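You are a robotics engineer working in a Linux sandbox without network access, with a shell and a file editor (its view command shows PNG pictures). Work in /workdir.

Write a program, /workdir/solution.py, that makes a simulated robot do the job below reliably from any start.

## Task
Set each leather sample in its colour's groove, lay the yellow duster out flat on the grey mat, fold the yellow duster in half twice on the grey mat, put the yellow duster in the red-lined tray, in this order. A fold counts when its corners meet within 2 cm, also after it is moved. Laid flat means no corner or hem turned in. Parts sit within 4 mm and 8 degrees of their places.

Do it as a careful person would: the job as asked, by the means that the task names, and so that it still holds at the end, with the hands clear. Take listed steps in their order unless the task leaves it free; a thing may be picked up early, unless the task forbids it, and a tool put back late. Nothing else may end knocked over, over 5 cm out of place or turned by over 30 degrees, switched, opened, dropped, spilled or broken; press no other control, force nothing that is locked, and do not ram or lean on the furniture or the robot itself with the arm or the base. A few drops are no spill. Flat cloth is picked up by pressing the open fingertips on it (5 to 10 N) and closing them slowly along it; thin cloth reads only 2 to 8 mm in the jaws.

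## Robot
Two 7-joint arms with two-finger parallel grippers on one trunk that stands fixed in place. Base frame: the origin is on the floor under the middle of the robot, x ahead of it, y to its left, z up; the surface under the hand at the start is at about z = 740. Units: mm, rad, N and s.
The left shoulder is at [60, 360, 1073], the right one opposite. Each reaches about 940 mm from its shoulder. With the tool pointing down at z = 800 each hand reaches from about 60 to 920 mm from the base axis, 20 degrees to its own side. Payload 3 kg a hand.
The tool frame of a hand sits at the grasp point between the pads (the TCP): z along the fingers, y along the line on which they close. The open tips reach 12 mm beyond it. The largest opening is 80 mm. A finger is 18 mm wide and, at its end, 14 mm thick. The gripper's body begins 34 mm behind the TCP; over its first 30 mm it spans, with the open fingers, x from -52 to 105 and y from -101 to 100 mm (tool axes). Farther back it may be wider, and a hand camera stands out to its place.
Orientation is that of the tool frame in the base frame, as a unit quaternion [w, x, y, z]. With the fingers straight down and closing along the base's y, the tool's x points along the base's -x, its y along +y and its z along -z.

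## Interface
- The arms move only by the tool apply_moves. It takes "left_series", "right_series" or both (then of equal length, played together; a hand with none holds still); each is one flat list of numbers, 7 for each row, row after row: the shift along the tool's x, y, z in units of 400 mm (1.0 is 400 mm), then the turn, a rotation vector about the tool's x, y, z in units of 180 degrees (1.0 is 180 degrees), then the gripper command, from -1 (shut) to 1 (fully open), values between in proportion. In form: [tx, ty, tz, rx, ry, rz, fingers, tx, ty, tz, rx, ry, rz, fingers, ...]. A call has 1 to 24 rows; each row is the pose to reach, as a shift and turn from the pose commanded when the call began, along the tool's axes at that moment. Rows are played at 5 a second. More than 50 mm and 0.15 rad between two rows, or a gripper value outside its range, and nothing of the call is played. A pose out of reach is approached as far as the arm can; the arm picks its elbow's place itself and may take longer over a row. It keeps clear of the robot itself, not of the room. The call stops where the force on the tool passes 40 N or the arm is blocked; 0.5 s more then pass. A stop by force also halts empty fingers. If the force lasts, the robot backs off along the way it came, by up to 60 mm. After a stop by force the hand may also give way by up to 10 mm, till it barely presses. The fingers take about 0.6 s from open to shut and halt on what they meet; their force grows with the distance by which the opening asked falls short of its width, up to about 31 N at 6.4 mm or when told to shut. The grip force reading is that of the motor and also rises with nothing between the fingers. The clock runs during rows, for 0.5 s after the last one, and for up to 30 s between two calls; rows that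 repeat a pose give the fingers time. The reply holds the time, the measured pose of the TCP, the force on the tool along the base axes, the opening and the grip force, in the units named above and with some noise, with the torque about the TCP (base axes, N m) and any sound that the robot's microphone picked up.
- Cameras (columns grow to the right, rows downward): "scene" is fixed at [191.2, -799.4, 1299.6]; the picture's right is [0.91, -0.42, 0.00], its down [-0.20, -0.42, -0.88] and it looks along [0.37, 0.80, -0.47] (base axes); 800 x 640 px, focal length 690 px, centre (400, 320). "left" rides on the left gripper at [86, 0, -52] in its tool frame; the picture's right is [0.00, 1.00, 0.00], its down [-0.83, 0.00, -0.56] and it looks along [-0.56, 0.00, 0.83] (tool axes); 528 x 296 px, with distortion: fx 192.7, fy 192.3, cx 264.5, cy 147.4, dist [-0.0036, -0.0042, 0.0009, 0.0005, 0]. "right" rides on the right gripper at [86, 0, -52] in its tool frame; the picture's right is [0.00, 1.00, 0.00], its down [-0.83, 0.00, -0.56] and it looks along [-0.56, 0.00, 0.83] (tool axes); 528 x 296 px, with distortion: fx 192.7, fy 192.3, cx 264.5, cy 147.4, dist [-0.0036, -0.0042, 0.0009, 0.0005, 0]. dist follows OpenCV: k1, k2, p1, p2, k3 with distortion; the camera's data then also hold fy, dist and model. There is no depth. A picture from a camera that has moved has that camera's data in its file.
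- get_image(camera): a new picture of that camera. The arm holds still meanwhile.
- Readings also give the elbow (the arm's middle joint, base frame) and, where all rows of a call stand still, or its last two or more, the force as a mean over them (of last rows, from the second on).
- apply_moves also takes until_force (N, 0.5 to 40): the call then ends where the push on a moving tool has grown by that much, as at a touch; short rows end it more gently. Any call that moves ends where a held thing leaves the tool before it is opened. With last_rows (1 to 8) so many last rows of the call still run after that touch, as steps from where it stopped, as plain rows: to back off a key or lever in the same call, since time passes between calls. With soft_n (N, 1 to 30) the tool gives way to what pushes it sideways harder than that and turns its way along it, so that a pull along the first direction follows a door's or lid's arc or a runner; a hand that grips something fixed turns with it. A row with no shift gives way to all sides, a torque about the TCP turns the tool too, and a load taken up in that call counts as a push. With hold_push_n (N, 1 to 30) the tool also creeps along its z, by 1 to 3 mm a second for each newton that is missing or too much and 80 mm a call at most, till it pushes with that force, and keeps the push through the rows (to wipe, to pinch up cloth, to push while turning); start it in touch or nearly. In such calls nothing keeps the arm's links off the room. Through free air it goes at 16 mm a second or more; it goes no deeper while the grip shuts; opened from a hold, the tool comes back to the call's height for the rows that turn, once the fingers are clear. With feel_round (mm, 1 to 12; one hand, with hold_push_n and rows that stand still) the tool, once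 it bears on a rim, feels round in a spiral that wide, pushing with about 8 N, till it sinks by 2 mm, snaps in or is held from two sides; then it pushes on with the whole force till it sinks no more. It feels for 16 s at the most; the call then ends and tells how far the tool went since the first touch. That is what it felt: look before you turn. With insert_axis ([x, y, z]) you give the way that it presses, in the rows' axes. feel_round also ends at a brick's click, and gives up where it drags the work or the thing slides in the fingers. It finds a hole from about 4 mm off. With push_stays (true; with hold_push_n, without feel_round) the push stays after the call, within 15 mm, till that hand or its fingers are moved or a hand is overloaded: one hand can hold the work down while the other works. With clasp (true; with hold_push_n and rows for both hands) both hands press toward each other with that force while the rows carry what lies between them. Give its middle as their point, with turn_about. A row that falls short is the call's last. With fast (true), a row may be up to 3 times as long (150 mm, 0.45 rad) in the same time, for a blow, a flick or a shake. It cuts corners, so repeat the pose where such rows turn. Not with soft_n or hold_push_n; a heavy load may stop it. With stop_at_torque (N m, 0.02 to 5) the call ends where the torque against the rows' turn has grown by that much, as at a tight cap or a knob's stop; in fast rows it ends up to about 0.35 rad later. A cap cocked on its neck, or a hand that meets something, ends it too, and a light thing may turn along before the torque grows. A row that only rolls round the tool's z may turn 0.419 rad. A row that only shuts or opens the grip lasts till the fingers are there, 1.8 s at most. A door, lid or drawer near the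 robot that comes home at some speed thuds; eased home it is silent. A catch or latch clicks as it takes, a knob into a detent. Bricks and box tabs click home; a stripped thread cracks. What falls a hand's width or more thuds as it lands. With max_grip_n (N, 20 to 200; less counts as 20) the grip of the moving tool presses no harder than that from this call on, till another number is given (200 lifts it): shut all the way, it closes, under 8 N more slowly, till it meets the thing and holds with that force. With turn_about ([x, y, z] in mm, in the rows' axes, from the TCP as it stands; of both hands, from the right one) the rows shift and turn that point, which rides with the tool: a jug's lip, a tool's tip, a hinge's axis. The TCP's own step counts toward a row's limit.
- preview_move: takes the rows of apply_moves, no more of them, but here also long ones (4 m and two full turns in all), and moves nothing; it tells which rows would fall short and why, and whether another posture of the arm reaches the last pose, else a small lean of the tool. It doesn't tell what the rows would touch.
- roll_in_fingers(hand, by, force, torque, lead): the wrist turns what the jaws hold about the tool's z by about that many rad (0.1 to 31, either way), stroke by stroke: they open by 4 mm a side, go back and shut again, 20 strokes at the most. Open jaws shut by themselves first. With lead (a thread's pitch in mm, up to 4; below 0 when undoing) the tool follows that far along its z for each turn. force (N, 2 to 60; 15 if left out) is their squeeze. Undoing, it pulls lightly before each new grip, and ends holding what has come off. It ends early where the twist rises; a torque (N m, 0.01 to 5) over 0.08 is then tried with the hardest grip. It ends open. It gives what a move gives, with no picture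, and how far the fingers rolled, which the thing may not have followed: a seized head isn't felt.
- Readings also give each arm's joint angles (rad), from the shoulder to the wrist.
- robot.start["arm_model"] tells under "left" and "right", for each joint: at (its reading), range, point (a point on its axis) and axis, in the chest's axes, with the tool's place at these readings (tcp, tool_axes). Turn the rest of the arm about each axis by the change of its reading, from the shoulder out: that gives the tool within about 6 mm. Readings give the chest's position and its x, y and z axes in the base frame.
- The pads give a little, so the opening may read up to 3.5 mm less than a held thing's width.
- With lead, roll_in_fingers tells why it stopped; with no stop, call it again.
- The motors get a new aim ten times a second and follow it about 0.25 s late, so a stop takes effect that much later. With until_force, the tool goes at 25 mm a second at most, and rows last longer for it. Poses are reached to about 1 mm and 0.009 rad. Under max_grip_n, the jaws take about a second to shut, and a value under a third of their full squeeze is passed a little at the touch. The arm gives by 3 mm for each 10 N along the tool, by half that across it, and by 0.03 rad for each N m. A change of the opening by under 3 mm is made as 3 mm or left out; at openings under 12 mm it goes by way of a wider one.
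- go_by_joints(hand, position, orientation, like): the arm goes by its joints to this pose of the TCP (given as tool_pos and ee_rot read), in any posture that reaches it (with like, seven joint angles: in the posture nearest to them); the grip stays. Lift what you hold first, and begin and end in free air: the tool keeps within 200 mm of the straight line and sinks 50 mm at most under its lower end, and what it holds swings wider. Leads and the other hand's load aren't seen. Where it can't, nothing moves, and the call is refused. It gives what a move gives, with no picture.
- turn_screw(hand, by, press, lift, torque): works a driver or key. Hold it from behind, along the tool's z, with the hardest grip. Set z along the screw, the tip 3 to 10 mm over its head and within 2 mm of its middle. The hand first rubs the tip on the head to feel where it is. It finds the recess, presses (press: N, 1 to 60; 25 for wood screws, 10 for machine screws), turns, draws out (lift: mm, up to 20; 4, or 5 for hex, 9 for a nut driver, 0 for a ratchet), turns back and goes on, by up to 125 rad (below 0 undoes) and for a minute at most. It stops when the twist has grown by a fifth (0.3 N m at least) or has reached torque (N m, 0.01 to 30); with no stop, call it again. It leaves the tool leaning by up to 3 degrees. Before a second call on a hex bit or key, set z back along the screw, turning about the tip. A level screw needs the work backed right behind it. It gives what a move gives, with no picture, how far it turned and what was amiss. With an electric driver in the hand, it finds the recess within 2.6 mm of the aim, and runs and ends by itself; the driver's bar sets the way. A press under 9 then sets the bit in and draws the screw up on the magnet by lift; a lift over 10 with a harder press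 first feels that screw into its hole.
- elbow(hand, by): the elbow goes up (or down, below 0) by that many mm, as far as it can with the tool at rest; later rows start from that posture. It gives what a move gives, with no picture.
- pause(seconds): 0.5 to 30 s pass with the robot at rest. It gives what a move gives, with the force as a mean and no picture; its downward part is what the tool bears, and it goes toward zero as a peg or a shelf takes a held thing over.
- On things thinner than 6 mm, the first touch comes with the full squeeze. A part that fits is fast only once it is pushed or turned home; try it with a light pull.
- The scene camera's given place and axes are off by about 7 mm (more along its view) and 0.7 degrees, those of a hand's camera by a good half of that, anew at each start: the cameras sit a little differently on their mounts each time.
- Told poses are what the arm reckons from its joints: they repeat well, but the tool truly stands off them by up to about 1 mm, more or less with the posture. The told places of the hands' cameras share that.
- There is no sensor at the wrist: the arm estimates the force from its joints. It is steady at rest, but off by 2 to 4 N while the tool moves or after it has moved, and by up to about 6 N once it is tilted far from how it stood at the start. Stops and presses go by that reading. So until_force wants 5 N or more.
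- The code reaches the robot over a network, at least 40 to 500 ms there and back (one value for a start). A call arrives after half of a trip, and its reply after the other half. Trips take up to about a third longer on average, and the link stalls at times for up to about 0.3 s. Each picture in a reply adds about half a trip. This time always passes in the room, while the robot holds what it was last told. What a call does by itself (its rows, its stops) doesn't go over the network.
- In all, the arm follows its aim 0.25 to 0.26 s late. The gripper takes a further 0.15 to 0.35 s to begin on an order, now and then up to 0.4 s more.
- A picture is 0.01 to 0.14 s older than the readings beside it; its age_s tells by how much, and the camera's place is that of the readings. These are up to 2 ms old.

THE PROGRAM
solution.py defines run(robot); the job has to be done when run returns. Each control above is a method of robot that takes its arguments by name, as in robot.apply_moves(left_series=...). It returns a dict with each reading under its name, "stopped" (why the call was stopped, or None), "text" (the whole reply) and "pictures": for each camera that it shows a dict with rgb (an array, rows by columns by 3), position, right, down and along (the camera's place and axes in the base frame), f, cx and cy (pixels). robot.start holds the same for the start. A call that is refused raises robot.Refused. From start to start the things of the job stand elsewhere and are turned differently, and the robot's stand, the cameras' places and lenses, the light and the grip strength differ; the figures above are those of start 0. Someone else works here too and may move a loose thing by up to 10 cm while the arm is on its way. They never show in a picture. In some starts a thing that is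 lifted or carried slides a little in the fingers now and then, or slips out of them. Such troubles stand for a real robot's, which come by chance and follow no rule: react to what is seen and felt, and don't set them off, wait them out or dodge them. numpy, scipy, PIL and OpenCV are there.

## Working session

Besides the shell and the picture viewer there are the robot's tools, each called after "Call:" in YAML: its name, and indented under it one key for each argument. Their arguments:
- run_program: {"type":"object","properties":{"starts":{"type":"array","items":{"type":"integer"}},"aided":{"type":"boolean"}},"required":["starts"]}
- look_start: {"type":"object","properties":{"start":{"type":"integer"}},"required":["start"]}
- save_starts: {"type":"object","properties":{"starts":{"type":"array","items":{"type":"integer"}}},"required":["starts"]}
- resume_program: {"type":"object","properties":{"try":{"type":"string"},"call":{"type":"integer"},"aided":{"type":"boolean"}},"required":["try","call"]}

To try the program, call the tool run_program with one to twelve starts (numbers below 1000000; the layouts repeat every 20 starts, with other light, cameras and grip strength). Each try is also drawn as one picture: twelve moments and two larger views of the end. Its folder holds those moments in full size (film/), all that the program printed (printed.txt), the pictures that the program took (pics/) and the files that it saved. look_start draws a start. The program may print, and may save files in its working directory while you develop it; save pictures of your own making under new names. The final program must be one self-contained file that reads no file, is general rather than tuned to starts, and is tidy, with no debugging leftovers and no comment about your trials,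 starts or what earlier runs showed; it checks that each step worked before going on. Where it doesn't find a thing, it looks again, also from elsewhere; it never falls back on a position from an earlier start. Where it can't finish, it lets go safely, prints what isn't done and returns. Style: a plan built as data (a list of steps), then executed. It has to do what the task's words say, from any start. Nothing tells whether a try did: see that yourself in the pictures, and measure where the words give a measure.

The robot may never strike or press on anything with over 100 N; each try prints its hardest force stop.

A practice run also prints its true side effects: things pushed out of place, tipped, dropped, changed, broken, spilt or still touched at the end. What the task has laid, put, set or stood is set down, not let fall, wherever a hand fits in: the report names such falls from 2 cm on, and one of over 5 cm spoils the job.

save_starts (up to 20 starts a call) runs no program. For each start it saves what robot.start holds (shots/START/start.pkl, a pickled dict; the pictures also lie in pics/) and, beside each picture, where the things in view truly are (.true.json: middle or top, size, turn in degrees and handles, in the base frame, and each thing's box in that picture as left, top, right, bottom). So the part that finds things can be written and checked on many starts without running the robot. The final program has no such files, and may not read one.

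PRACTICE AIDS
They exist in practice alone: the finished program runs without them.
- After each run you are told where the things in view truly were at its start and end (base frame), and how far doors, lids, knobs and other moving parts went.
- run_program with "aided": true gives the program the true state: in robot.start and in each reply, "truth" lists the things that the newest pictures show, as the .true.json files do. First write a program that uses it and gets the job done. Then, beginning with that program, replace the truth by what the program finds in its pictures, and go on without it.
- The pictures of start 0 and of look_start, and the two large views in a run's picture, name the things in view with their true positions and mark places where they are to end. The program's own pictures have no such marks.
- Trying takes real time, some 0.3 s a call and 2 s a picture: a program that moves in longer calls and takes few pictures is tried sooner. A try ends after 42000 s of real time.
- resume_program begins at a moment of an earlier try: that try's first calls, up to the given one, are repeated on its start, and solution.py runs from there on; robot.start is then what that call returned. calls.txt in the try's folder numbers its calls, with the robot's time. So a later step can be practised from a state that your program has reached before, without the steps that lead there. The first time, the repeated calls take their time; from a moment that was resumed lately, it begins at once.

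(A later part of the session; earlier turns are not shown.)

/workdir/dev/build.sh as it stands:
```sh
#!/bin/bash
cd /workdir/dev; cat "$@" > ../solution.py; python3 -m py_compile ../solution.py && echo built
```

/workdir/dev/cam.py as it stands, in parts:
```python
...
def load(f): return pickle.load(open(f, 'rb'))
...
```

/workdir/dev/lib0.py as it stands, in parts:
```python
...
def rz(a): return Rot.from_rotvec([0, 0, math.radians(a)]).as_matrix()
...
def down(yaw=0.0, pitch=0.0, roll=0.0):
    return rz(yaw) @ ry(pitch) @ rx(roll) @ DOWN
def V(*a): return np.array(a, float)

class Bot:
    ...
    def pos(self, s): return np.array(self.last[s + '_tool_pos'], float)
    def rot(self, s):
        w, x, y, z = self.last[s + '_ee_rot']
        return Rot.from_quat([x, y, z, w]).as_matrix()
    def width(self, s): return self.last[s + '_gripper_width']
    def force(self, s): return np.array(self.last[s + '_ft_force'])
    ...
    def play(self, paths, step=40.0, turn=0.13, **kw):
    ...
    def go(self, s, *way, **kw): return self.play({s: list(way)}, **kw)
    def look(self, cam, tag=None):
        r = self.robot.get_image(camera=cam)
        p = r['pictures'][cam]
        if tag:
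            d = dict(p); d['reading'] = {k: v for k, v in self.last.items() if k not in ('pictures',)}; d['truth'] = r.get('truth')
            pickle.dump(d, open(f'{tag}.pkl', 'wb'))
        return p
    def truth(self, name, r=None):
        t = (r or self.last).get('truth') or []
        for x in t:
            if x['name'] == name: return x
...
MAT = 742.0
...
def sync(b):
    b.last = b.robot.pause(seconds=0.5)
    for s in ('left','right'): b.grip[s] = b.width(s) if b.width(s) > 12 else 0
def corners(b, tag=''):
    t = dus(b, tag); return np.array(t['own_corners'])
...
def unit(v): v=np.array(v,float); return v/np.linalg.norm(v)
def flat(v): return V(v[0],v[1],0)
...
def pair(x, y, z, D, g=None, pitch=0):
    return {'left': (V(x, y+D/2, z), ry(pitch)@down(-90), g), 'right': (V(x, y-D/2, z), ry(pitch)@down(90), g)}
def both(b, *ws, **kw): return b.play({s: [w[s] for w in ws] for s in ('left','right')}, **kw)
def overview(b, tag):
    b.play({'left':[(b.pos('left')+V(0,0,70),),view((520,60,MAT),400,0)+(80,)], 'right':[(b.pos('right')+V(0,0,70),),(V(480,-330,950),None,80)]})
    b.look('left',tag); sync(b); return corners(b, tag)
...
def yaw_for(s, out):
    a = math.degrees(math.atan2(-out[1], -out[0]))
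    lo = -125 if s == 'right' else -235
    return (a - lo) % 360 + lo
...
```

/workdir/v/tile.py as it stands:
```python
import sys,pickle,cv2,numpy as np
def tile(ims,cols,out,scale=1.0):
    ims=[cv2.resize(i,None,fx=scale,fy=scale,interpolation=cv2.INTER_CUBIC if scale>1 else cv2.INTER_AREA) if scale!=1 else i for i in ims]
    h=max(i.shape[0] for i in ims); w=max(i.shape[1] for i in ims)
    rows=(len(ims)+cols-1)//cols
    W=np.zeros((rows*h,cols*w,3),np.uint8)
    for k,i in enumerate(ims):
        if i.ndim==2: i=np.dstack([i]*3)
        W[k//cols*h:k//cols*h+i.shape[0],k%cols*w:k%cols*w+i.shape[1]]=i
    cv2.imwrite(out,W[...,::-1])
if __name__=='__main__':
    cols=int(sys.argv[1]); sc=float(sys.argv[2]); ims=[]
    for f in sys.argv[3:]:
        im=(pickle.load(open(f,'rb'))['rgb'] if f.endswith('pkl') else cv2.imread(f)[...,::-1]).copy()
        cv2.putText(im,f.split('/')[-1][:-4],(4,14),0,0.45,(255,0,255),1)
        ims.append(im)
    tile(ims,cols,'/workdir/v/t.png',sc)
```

Call:
resume_program:
  try: "009_start0"
  call: 69
  aided: true

```text
start 0: the program ran to its end; ended at 158 s after 27 calls; force stops 1, the hardest at 44 N; side effects: none; picture: runs/012_start0/film.png
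truly, at the start (base frame, mm): grooved sample board middle [410.0, -253.0, 746.0], turned -92.0 degrees; tan leather sample middle [680.0, -247.0, 745.0], turned -104.0 degrees; black leather sample middle [544.0, -278.0, 745.0], turned -98.0 degrees; red leather sample middle [678.0, -319.0, 745.0], turned 60.0 degrees; teal leather sample middle [543.0, -163.0, 745.0], turned -90.0 degrees; brown studded leather sample middle [561.0, -335.0, 745.0], turned -89.0 degrees; silver glitter leather sample middle [559.0, -234.0, 745.0], turned -80.0 degrees; pink glitter leather sample middle [698.0, -171.0, 746.0], turned 162.0 degrees; yellow duster middle [708.0, 388.0, 757.0], its own corners [[816.0, 420.0, 741.0], [794.0, 338.0, 748.0], [585.0, 387.0, 741.0], [716.0, 471.0, 742.0]], 27% lying open; grey mat top [517.0, 60.0, 742.0], turned 90.0 degrees; cloth tray top [435.0, 366.0, 744.0], turned -92.0 degrees; sample leaflet middle [863.0, -224.0, 873.0], turned -92.0 degrees; red-lined tray middle [435.0, 366.0, 752.0], turned -92.0 degrees; blue-lined tray middle [682.0, -505.0, 750.0], turned -90.0 degrees; folded teal t-shirt middle [473.0, -502.0, 771.0], turned -89.0 degrees
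truly, at the end (base frame, mm): grooved sample board middle [410.0, -253.0, 746.0], turned -92.0 degrees; tan leather sample middle [680.0, -247.0, 745.0], turned -104.0 degrees; black leather sample middle [544.0, -278.0, 745.0], turned -98.0 degrees; red leather sample middle [678.0, -319.0, 745.0], turned 60.0 degrees; teal leather sample middle [543.0, -164.0, 745.0], turned -91.0 degrees; brown studded leather sample middle [561.0, -335.0, 745.0], turned -89.0 degrees; silver glitter leather sample middle [559.0, -234.0, 745.0], turned -80.0 degrees; pink glitter leather sample middle [698.0, -171.0, 746.0], turned 162.0 degrees; yellow duster middle [561.0, 72.0, 748.0], its own corners [[663.0, 190.0, 748.0], [610.0, -70.0, 743.0], [422.0, 42.0, 743.0], [637.0, 199.0, 763.0]], 52% lying open; grey mat top [517.0, 60.0, 742.0], turned 90.0 degrees; cloth tray top [435.0, 366.0, 744.0], turned -92.0 degrees; folded teal t-shirt middle [473.0, -502.0, 771.0], turned -89.0 degrees; folded teal t-shirt middle [476.0, -498.0, 750.0], turned -91.0 degrees; blue-lined tray middle [682.0, -505.0, 750.0], turned -90.0 degrees; sample leaflet middle [863.0, -224.0, 873.0], turned -92.0 degrees
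 T ([[658.0, 192.0, 745.0], [618.0, -69.0, 743.0], [366.0, -83.0, 743.0], [376.0, 211.0, 743.0]], 0.88, 762.0)
left touch [376.5 193.4 755.7]
left shut [387.8 193.2 759.9] [-0.7 -0.4 -1.3] 1.9 3.6
right touch [372.6 -64.6 755.9]
STOPPED 143.7 ['run:164', 'scoop:156', 'go:67'] stopped in row 1 (right hand): the force on the tool passed its limit at 44 N (the reading
right shut [380.5 -65.1 755.5] [-2.7  0.5  1.7] 10.9 0.0
D 258.3361569738158
 T ([[662.0, 187.0, 749.0], [615.0, -71.0, 743.0], [422.0, 42.0, 743.0], [629.0, 200.0, 752.0]], 0.52, 768.0)
 T ([[665.0, 186.0, 746.0], [608.0, -71.0, 743.0], [422.0, 42.0, 743.0], [629.0, 201.0, 760.0]], 0.51, 774.0)
 T ([[663.0, 190.0, 748.0], [610.0, -70.0, 743.0], [422.0, 42.0, 743.0], [637.0, 199.0, 763.0]], 0.52, 772.0)
iz T ([[663.0, 190.0, 748.0], [610.0, -70.0, 743.0], [422.0, 42.0, 743.0], [637.0, 199.0, 763.0]], 0.52, 772.0)
69.37418031692505
```

```bash
cd /workdir; cat > v/crop.py <<'E'
import sys,pickle,cv2,numpy as np
from tile import tile
cols=int(sys.argv[1]); ims=[]
for f in sys.argv[2:]:
    im=pickle.load(open(f,'rb'))['rgb'][96:296,144:384]
    im=cv2.resize(im,None,fx=1.4,fy=1.4,interpolation=cv2.INTER_CUBIC)
    cv2.putText(im,f.split('/')[-1][:-4],(4,14),0,0.45,(255,0,255),1); ims.append(im)
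tile(ims,cols,'/workdir/v/t.png')
E
python3 v/crop.py 5 runs/012_start0/i*.pkl
```

```text
(no output)
```

View /workdir/v/t.png

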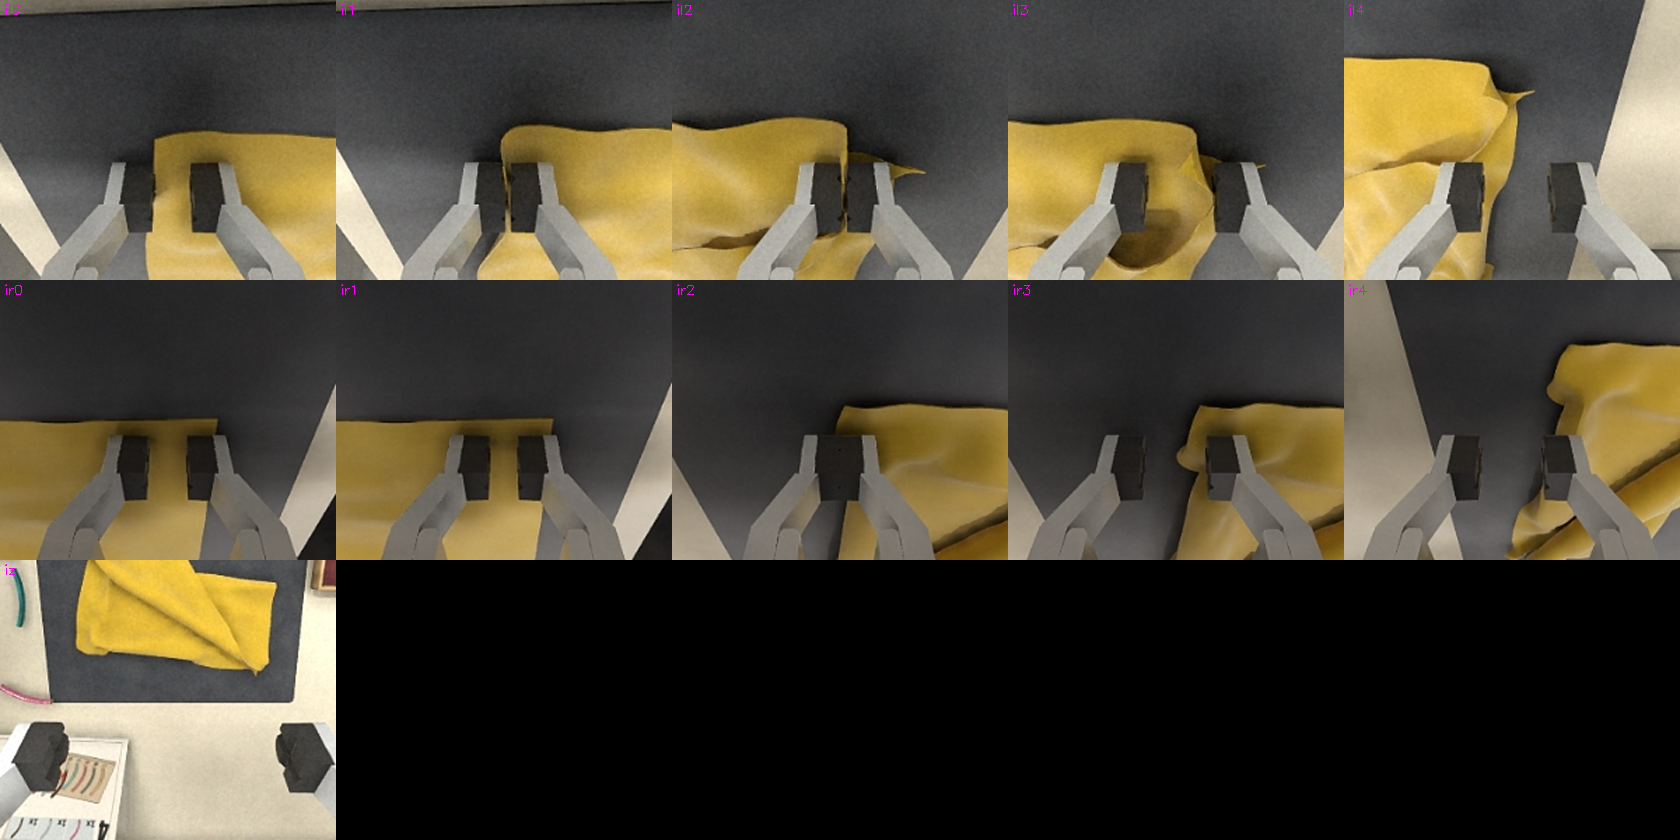

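```bash
cd /workdir/dev; cat >> lib0.py <<'E'
def leaned(n, deg):
    # the finger on the -n side goes lower
    return Rot.from_rotvec(np.cross(n, V(0,0,1))*math.radians(deg)).as_matrix()
def scoop(b, jobs, tag=None, gap=10, press=1.5, z=MAT, lean=2.5, rise_at=12):
    W = {}
    for s, (P, n, out, h) in jobs.items():
        R = leaned(n, lean) @ down(yaw_for(s, out)); o = h + gap
        W[s] = (flat(P) + n * (h - o / 2) - flat(R[:,2])*12, R, o, n)
    b.play({s: [(V(*b.pos(s)[:2], max(b.pos(s)[2], z + 50)),), (p + V(0,0,z+50), R, o), (p + V(0,0,z+20),)] for s, (p, R, o, n) in W.items()})
    for s, (p, R, o, n) in W.items():
        b.go(s, (p + V(0,0,z+7), R), until_force=5, step=4); q = b.pos(s) - V(0,0,press); zt=b.pos(s)[2]
        ws = list(np.arange(o, 0, -4.0)[1:]) + [0, 0]
        k = math.tan(math.radians(lean))
        rows = [(q + n*(o-w)/2*0.85 + V(0,0,-(o-w)/2*k + max(0,(rise_at-w)/rise_at*7.5)), R, w) for w in ws]
        b.go(s, *rows)
        if tag: b.look(s, tag+s[0])
        print(tag, s, 'touch', zt, 'shut', b.pos(s), b.force(s), b.width(s), b.last[s+'_grasp_force'])
E
cat > e11.py <<'E'
def trial(b, s, P, e, n, a, h, lean, tag):
    scoop(b, {s:(P+a*e, n, -e, h)}, None, lean=lean)
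    q=b.pos(s); R=b.rot(s)
    b.go(s, (q+V(0,0,15),R,0), step=15); b.look(s, tag); print('  ', tag, 'h', h, 'lean', lean, b.width(s))
    b.go(s, (q+V(0,0,4)-n*10,R),(q+V(0,0,4)-n*16,R,30),(q+V(0,0,40)-n*16,R,30))
def run(robot):
    b = Bot(robot); sync(b); t0=time.time()
    b.look('left'); sync(b); c = corners(b)
    e = unit(flat(c[3]-c[2])); n = V(e[1],-e[0],0)
    b.play({'left':[(V(420,300,850),down(-90))], 'right':[(V(400,-110,800),down(90),30)]})
    for lean in (0,3,10):
        R=leaned(V(0,1,0),lean)@down(0)@rz(180) if 0 else leaned(V(1,0,0),lean)@down(90)
        b.go('right',(V(400,-112,764+lean*.5),R,30)); b.go('right',(V(400,-112,748),R),until_force=5,step=4); print('bare',lean,b.pos('right'))
    k=0
    def fresh():
        b.look('left'); return corners(b, '') if 0 else np.array(b.truth('yellow duster')['own_corners'])
    for a,h,lean in ((18,24,2.5),(110,18,2.5)):
        trial(b,'right',c[2],e,n,a,h,lean,f'j{k:02d}'); k+=1
    for a,h,lean in ((90,24,4),(170,18,4)):
        trial(b,'right',c[2],unit(flat(c[1]-c[2])),e,a,h,lean,f'j{k:02d}'); k+=1
    b.go('right',(V(420,-200,850),)); c=corners(b)
    for a,h,lean in ((18,18,2.5),(100,24,2.5)):
        trial(b,'left',c[3],-e,n,a,h,lean,f'j{k:02d}'); k+=1
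    c=corners(b)
    for a,h,lean in ((100,18,2.5),(190,24,4)):
        trial(b,'left',c[3],unit(flat(c[0]-c[3])),-e,a,h,lean,f'j{k:02d}'); k+=1
    print(time.time()-t0)
E
./build.sh lib0.py e11.py
```

```text
built
```

Call:
resume_program:
  try: "009_start0"
  call: 69
  aided: true

```text
start 0: the program ran to its end; ended at 212 s after 59 calls; force stops 0; side effects: none; picture: runs/013_start0/film.png
truly, at the start (base frame, mm): grooved sample board middle [410.0, -253.0, 746.0], turned -92.0 degrees; tan leather sample middle [680.0, -247.0, 745.0], turned -104.0 degrees; black leather sample middle [544.0, -278.0, 745.0], turned -98.0 degrees; red leather sample middle [678.0, -319.0, 745.0], turned 60.0 degrees; teal leather sample middle [543.0, -163.0, 745.0], turned -90.0 degrees; brown studded leather sample middle [561.0, -335.0, 745.0], turned -89.0 degrees; silver glitter leather sample middle [559.0, -234.0, 745.0], turned -80.0 degrees; pink glitter leather sample middle [698.0, -171.0, 746.0], turned 162.0 degrees; yellow duster middle [708.0, 388.0, 757.0], its own corners [[816.0, 420.0, 741.0], [794.0, 338.0, 748.0], [585.0, 387.0, 741.0], [716.0, 471.0, 742.0]], 27% lying open; grey mat top [517.0, 60.0, 742.0], turned 90.0 degrees; cloth tray top [435.0, 366.0, 744.0], turned -92.0 degrees; sample leaflet middle [863.0, -224.0, 873.0], turned -92.0 degrees; red-lined tray middle [435.0, 366.0, 752.0], turned -92.0 degrees; blue-lined tray middle [682.0, -505.0, 750.0], turned -90.0 degrees; folded teal t-shirt middle [473.0, -502.0, 771.0], turned -89.0 degrees
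truly, at the end (base frame, mm): grooved sample board middle [410.0, -253.0, 746.0], turned -92.0 degrees; tan leather sample middle [680.0, -247.0, 745.0], turned -104.0 degrees; black leather sample middle [544.0, -278.0, 745.0], turned -98.0 degrees; red leather sample middle [678.0, -319.0, 745.0], turned 60.0 degrees; teal leather sample middle [543.0, -164.0, 745.0], turned -91.0 degrees; brown studded leather sample middle [561.0, -335.0, 745.0], turned -89.0 degrees; silver glitter leather sample middle [559.0, -234.0, 745.0], turned -80.0 degrees; pink glitter leather sample middle [698.0, -171.0, 746.0], turned 162.0 degrees; yellow duster middle [504.0, 61.0, 746.0], its own corners [[642.0, 199.0, 743.0], [616.0, -69.0, 743.0], [362.0, -78.0, 743.0], [374.0, 202.0, 743.0]], 85% lying open; grey mat top [517.0, 60.0, 742.0], turned 90.0 degrees; red-lined tray middle [435.0, 366.0, 752.0], turned -92.0 degrees; folded teal t-shirt middle [473.0, -502.0, 771.0], turned -89.0 degrees; folded teal t-shirt middle [476.0, -498.0, 750.0], turned -91.0 degrees; blue-lined tray middle [682.0, -505.0, 750.0], turned -90.0 degrees; sample leaflet middle [863.0, -224.0, 873.0], turned -92.0 degrees
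 T ([[658.0, 192.0, 745.0], [618.0, -69.0, 743.0], [366.0, -83.0, 743.0], [376.0, 211.0, 743.0]], 0.88, 762.0)
bare 0 [ 399.6 -112.7  754.3]
bare 3 [ 400.1 -112.6  756. ]
bare 10 [ 399.5 -111.3  759. ]
None right touch 755.5 shut [387.9 -65.9 760.8] [-4.  -0.5  1.1] 0.0 24.3
   j00 h 24 lean 2.5 0.0
None right touch 755.5 shut [385.8  25.1 762.3] [-2.7 -0.2  4.5] 2.1 30.6
   j01 h 18 lean 2.5 1.8
None right touch 756.2 shut [457.2 -57.9 761.1] [-1.8  0.5  0.7] 0.0 22.1
   j02 h 24 lean 4 0.0
None right touch 756.2 shut [536.2 -58.6 761.3] [-1.2  0.4 -0.6] 0.0 0.0
   j03 h 18 lean 4 0.0
 T ([[658.0, 193.0, 746.0], [616.0, -69.0, 743.0], [363.0, -79.0, 743.0], [371.0, 201.0, 743.0]], 0.85, 761.0)
None left touch 755.4 shut [385.7 183.4 760.3] [-1.1  0.3 -0.5] 1.8 30.8
   j04 h 18 lean 2.5 1.8
None left touch 755.5 shut [388.3 100.1 760.9] [-0.5  0.4  0. ] 1.8 8.3
   j05 h 24 lean 2.5 1.8
 T ([[656.0, 196.0, 743.0], [616.0, -69.0, 743.0], [362.0, -78.0, 743.0], [368.0, 198.0, 743.0]], 0.87, 761.0)
None left touch 755.4 shut [467.1 182.  760.6] [-0.8 -0.3 -2.2] 1.8 5.4
   j06 h 18 lean 2.5 1.8
None left touch 756.3 shut [556.2 175.8 760.5] [ 0.1  0.6 -0.7] 0.0 21.1
   j07 h 24 lean 4 0.0
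133.34533834457397
```

```bash
cd /workdir; python3 v/crop.py 4 runs/013_start0/j*.pkl
```

```text
(no output)
```

View /workdir/v/t.png

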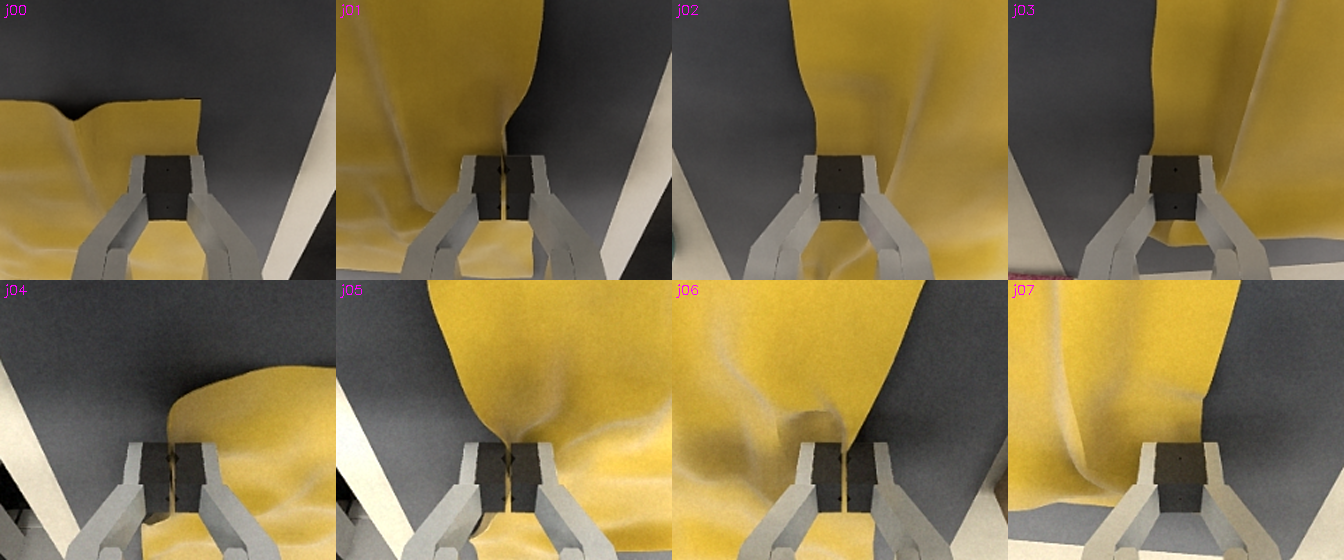

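```bash
cd /workdir/dev; cat >> lib0.py <<'E'
def nip(b, jobs, tag=None, press=1.5, z=MAT, rise_at=15, lean=0.0, follow=0.0):
    # jobs: side -> (centre, closing direction, camera direction, opening)
    W = {}
    for s, (P, n, out, o) in jobs.items():
        R = leaned(n, lean) @ down(yaw_for(s, out))
        W[s] = (flat(P), R, o, n)
    b.play({s: [(V(*b.pos(s)[:2], max(b.pos(s)[2], z + 50)),), (p + V(0,0,z+50), R, o), (p + V(0,0,z+21),)] for s, (p, R, o, n) in W.items()})
    for s, (p, R, o, n) in W.items():
        b.go(s, (p + V(0,0,z+7), R), until_force=5, step=4); q = b.pos(s) - V(0,0,press); zt=b.pos(s)[2]
        ws = list(np.arange(o, 0, -4.0)[1:]) + [0, 0]
        rows = [(q + n*(o-w)/2*follow + (R[:,0]*0.6*(-1)**i if not follow else 0) + V(0,0,max(0,(rise_at-w)/rise_at*7)), R, w) for i,w in enumerate(ws)]
        t=b.last['time_s']; b.go(s, *rows)
        if tag: b.look(s, tag+s[0]+'0')
        print(tag, s, 'touch', zt, 'shut %.1f'%(b.last['time_s']-t), b.pos(s), b.force(s), b.width(s), b.last[s+'_grasp_force'])
E
cat > e12.py <<'E'
def run(robot):
    b = Bot(robot); sync(b); t0=time.time()
    b.look('left'); sync(b); c = corners(b)
    e = unit(flat(c[3]-c[2])); n = V(e[1],-e[0],0)
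    b.play({'left':[(V(420,260,850),down(-90))], 'right':[(V(420,-200,850),down(90))]})
    nip(b, {'left':(c[3]-16*e+12*n,n,e,44), 'right':(c[2]+16*e+12*n,n,-e,44)}, 'i', follow=0.7)
    D = np.linalg.norm(b.pos('left')-b.pos('right')); print('D', D)
    x0=(b.pos('left')[0]+b.pos('right')[0])/2; xf=366+140
    r=xf-x0
    arc=[pair(xf-r*math.cos(t),62,760+0.8*r*math.sin(t),D) for t in np.radians([20,45,70,90,110,135,160])]
    both(b,*arc,pair(xf+r-8,62,765,D),step=25); corners(b); b.look('left','il2'); b.look('right','ir2')
    both(b,pair(xf+r-8,62,765,D,50),pair(xf+r-8,62,765,D,50)); corners(b); b.look('left','il3'); b.look('right','ir3')
    b.last=robot.pause(seconds=2); b.look('left','il4'); b.look('right','ir4'); corners(b)
    b.play({'left':[(b.pos('left')+V(0,0,-4),),(b.pos('left')+V(65,0,-4),),(b.pos('left')+V(65,0,40),)], 'right':[(b.pos('right')+V(0,0,10),),(b.pos('right')+V(65,0,10),),(b.pos('right')+V(65,0,40),)]},step=12); corners(b); b.look('left','il5'); b.look('right','ir5')
    overview(b,'iz'); print(time.time()-t0)
E
./build.sh lib0.py e12.py
```

```text
built
```

Call:
resume_program:
  try: "009_start0"
  call: 69
  aided: true

```text
start 0: the program ran to its end; ended at 160 s after 26 calls; force stops 0; side effects: none; picture: runs/014_start0/film.png
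truly, at the start (base frame, mm): grooved sample board middle [410.0, -253.0, 746.0], turned -92.0 degrees; tan leather sample middle [680.0, -247.0, 745.0], turned -104.0 degrees; black leather sample middle [544.0, -278.0, 745.0], turned -98.0 degrees; red leather sample middle [678.0, -319.0, 745.0], turned 60.0 degrees; teal leather sample middle [543.0, -163.0, 745.0], turned -90.0 degrees; brown studded leather sample middle [561.0, -335.0, 745.0], turned -89.0 degrees; silver glitter leather sample middle [559.0, -234.0, 745.0], turned -80.0 degrees; pink glitter leather sample middle [698.0, -171.0, 746.0], turned 162.0 degrees; yellow duster middle [708.0, 388.0, 757.0], its own corners [[816.0, 420.0, 741.0], [794.0, 338.0, 748.0], [585.0, 387.0, 741.0], [716.0, 471.0, 742.0]], 27% lying open; grey mat top [517.0, 60.0, 742.0], turned 90.0 degrees; cloth tray top [435.0, 366.0, 744.0], turned -92.0 degrees; sample leaflet middle [863.0, -224.0, 873.0], turned -92.0 degrees; red-lined tray middle [435.0, 366.0, 752.0], turned -92.0 degrees; blue-lined tray middle [682.0, -505.0, 750.0], turned -90.0 degrees; folded teal t-shirt middle [473.0, -502.0, 771.0], turned -89.0 degrees
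truly, at the end (base frame, mm): grooved sample board middle [410.0, -253.0, 746.0], turned -92.0 degrees; tan leather sample middle [680.0, -247.0, 745.0], turned -104.0 degrees; black leather sample middle [544.0, -278.0, 745.0], turned -98.0 degrees; red leather sample middle [678.0, -319.0, 745.0], turned 60.0 degrees; teal leather sample middle [543.0, -164.0, 745.0], turned -91.0 degrees; brown studded leather sample middle [561.0, -335.0, 745.0], turned -89.0 degrees; silver glitter leather sample middle [559.0, -234.0, 745.0], turned -80.0 degrees; pink glitter leather sample middle [698.0, -171.0, 746.0], turned 162.0 degrees; yellow duster middle [585.0, 65.0, 745.0], its own corners [[684.0, 188.0, 745.0], [618.0, -71.0, 743.0], [585.0, -72.0, 746.0], [608.0, 208.0, 749.0]], 45% lying open; grey mat top [517.0, 60.0, 742.0], turned 90.0 degrees; cloth tray top [435.0, 366.0, 744.0], turned -92.0 degrees; folded teal t-shirt middle [473.0, -502.0, 771.0], turned -89.0 degrees; folded teal t-shirt middle [476.0, -498.0, 750.0], turned -91.0 degrees; blue-lined tray middle [682.0, -505.0, 750.0], turned -90.0 degrees; sample leaflet middle [863.0, -224.0, 873.0], turned -92.0 degrees
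 T ([[658.0, 192.0, 745.0], [618.0, -69.0, 743.0], [366.0, -83.0, 743.0], [376.0, 211.0, 743.0]], 0.88, 762.0)
i left touch 755.4 shut 3.0 [402.7 194.5 760.6] [-1.2  0.  -1.1] 1.9 13.8
i right touch 755.3 shut 3.0 [394.1 -67.6 761. ] [-2.1 -0.4 -0.9] 1.9 24.4
D 262.2413582942248
 T ([[660.0, 194.0, 745.0], [620.0, -70.0, 742.0], [605.0, -79.0, 753.0], [606.0, 200.0, 753.0]], 0.45, 774.0)
 T ([[660.0, 194.0, 745.0], [620.0, -70.0, 743.0], [593.0, -81.0, 747.0], [582.0, 197.0, 766.0]], 0.46, 772.0)
 T ([[660.0, 194.0, 745.0], [620.0, -70.0, 743.0], [593.0, -81.0, 747.0], [582.0, 197.0, 766.0]], 0.46, 772.0)
 T ([[684.0, 188.0, 745.0], [618.0, -71.0, 743.0], [585.0, -72.0, 746.0], [608.0, 208.0, 750.0]], 0.45, 760.0)
iz T ([[684.0, 188.0, 745.0], [618.0, -71.0, 743.0], [585.0, -72.0, 746.0], [608.0, 208.0, 749.0]], 0.45, 760.0)
67.56857466697693
```

```bash
cd /workdir; python3 v/crop.py 5 runs/014_start0/i*.pkl
```

```text
(no output)
```

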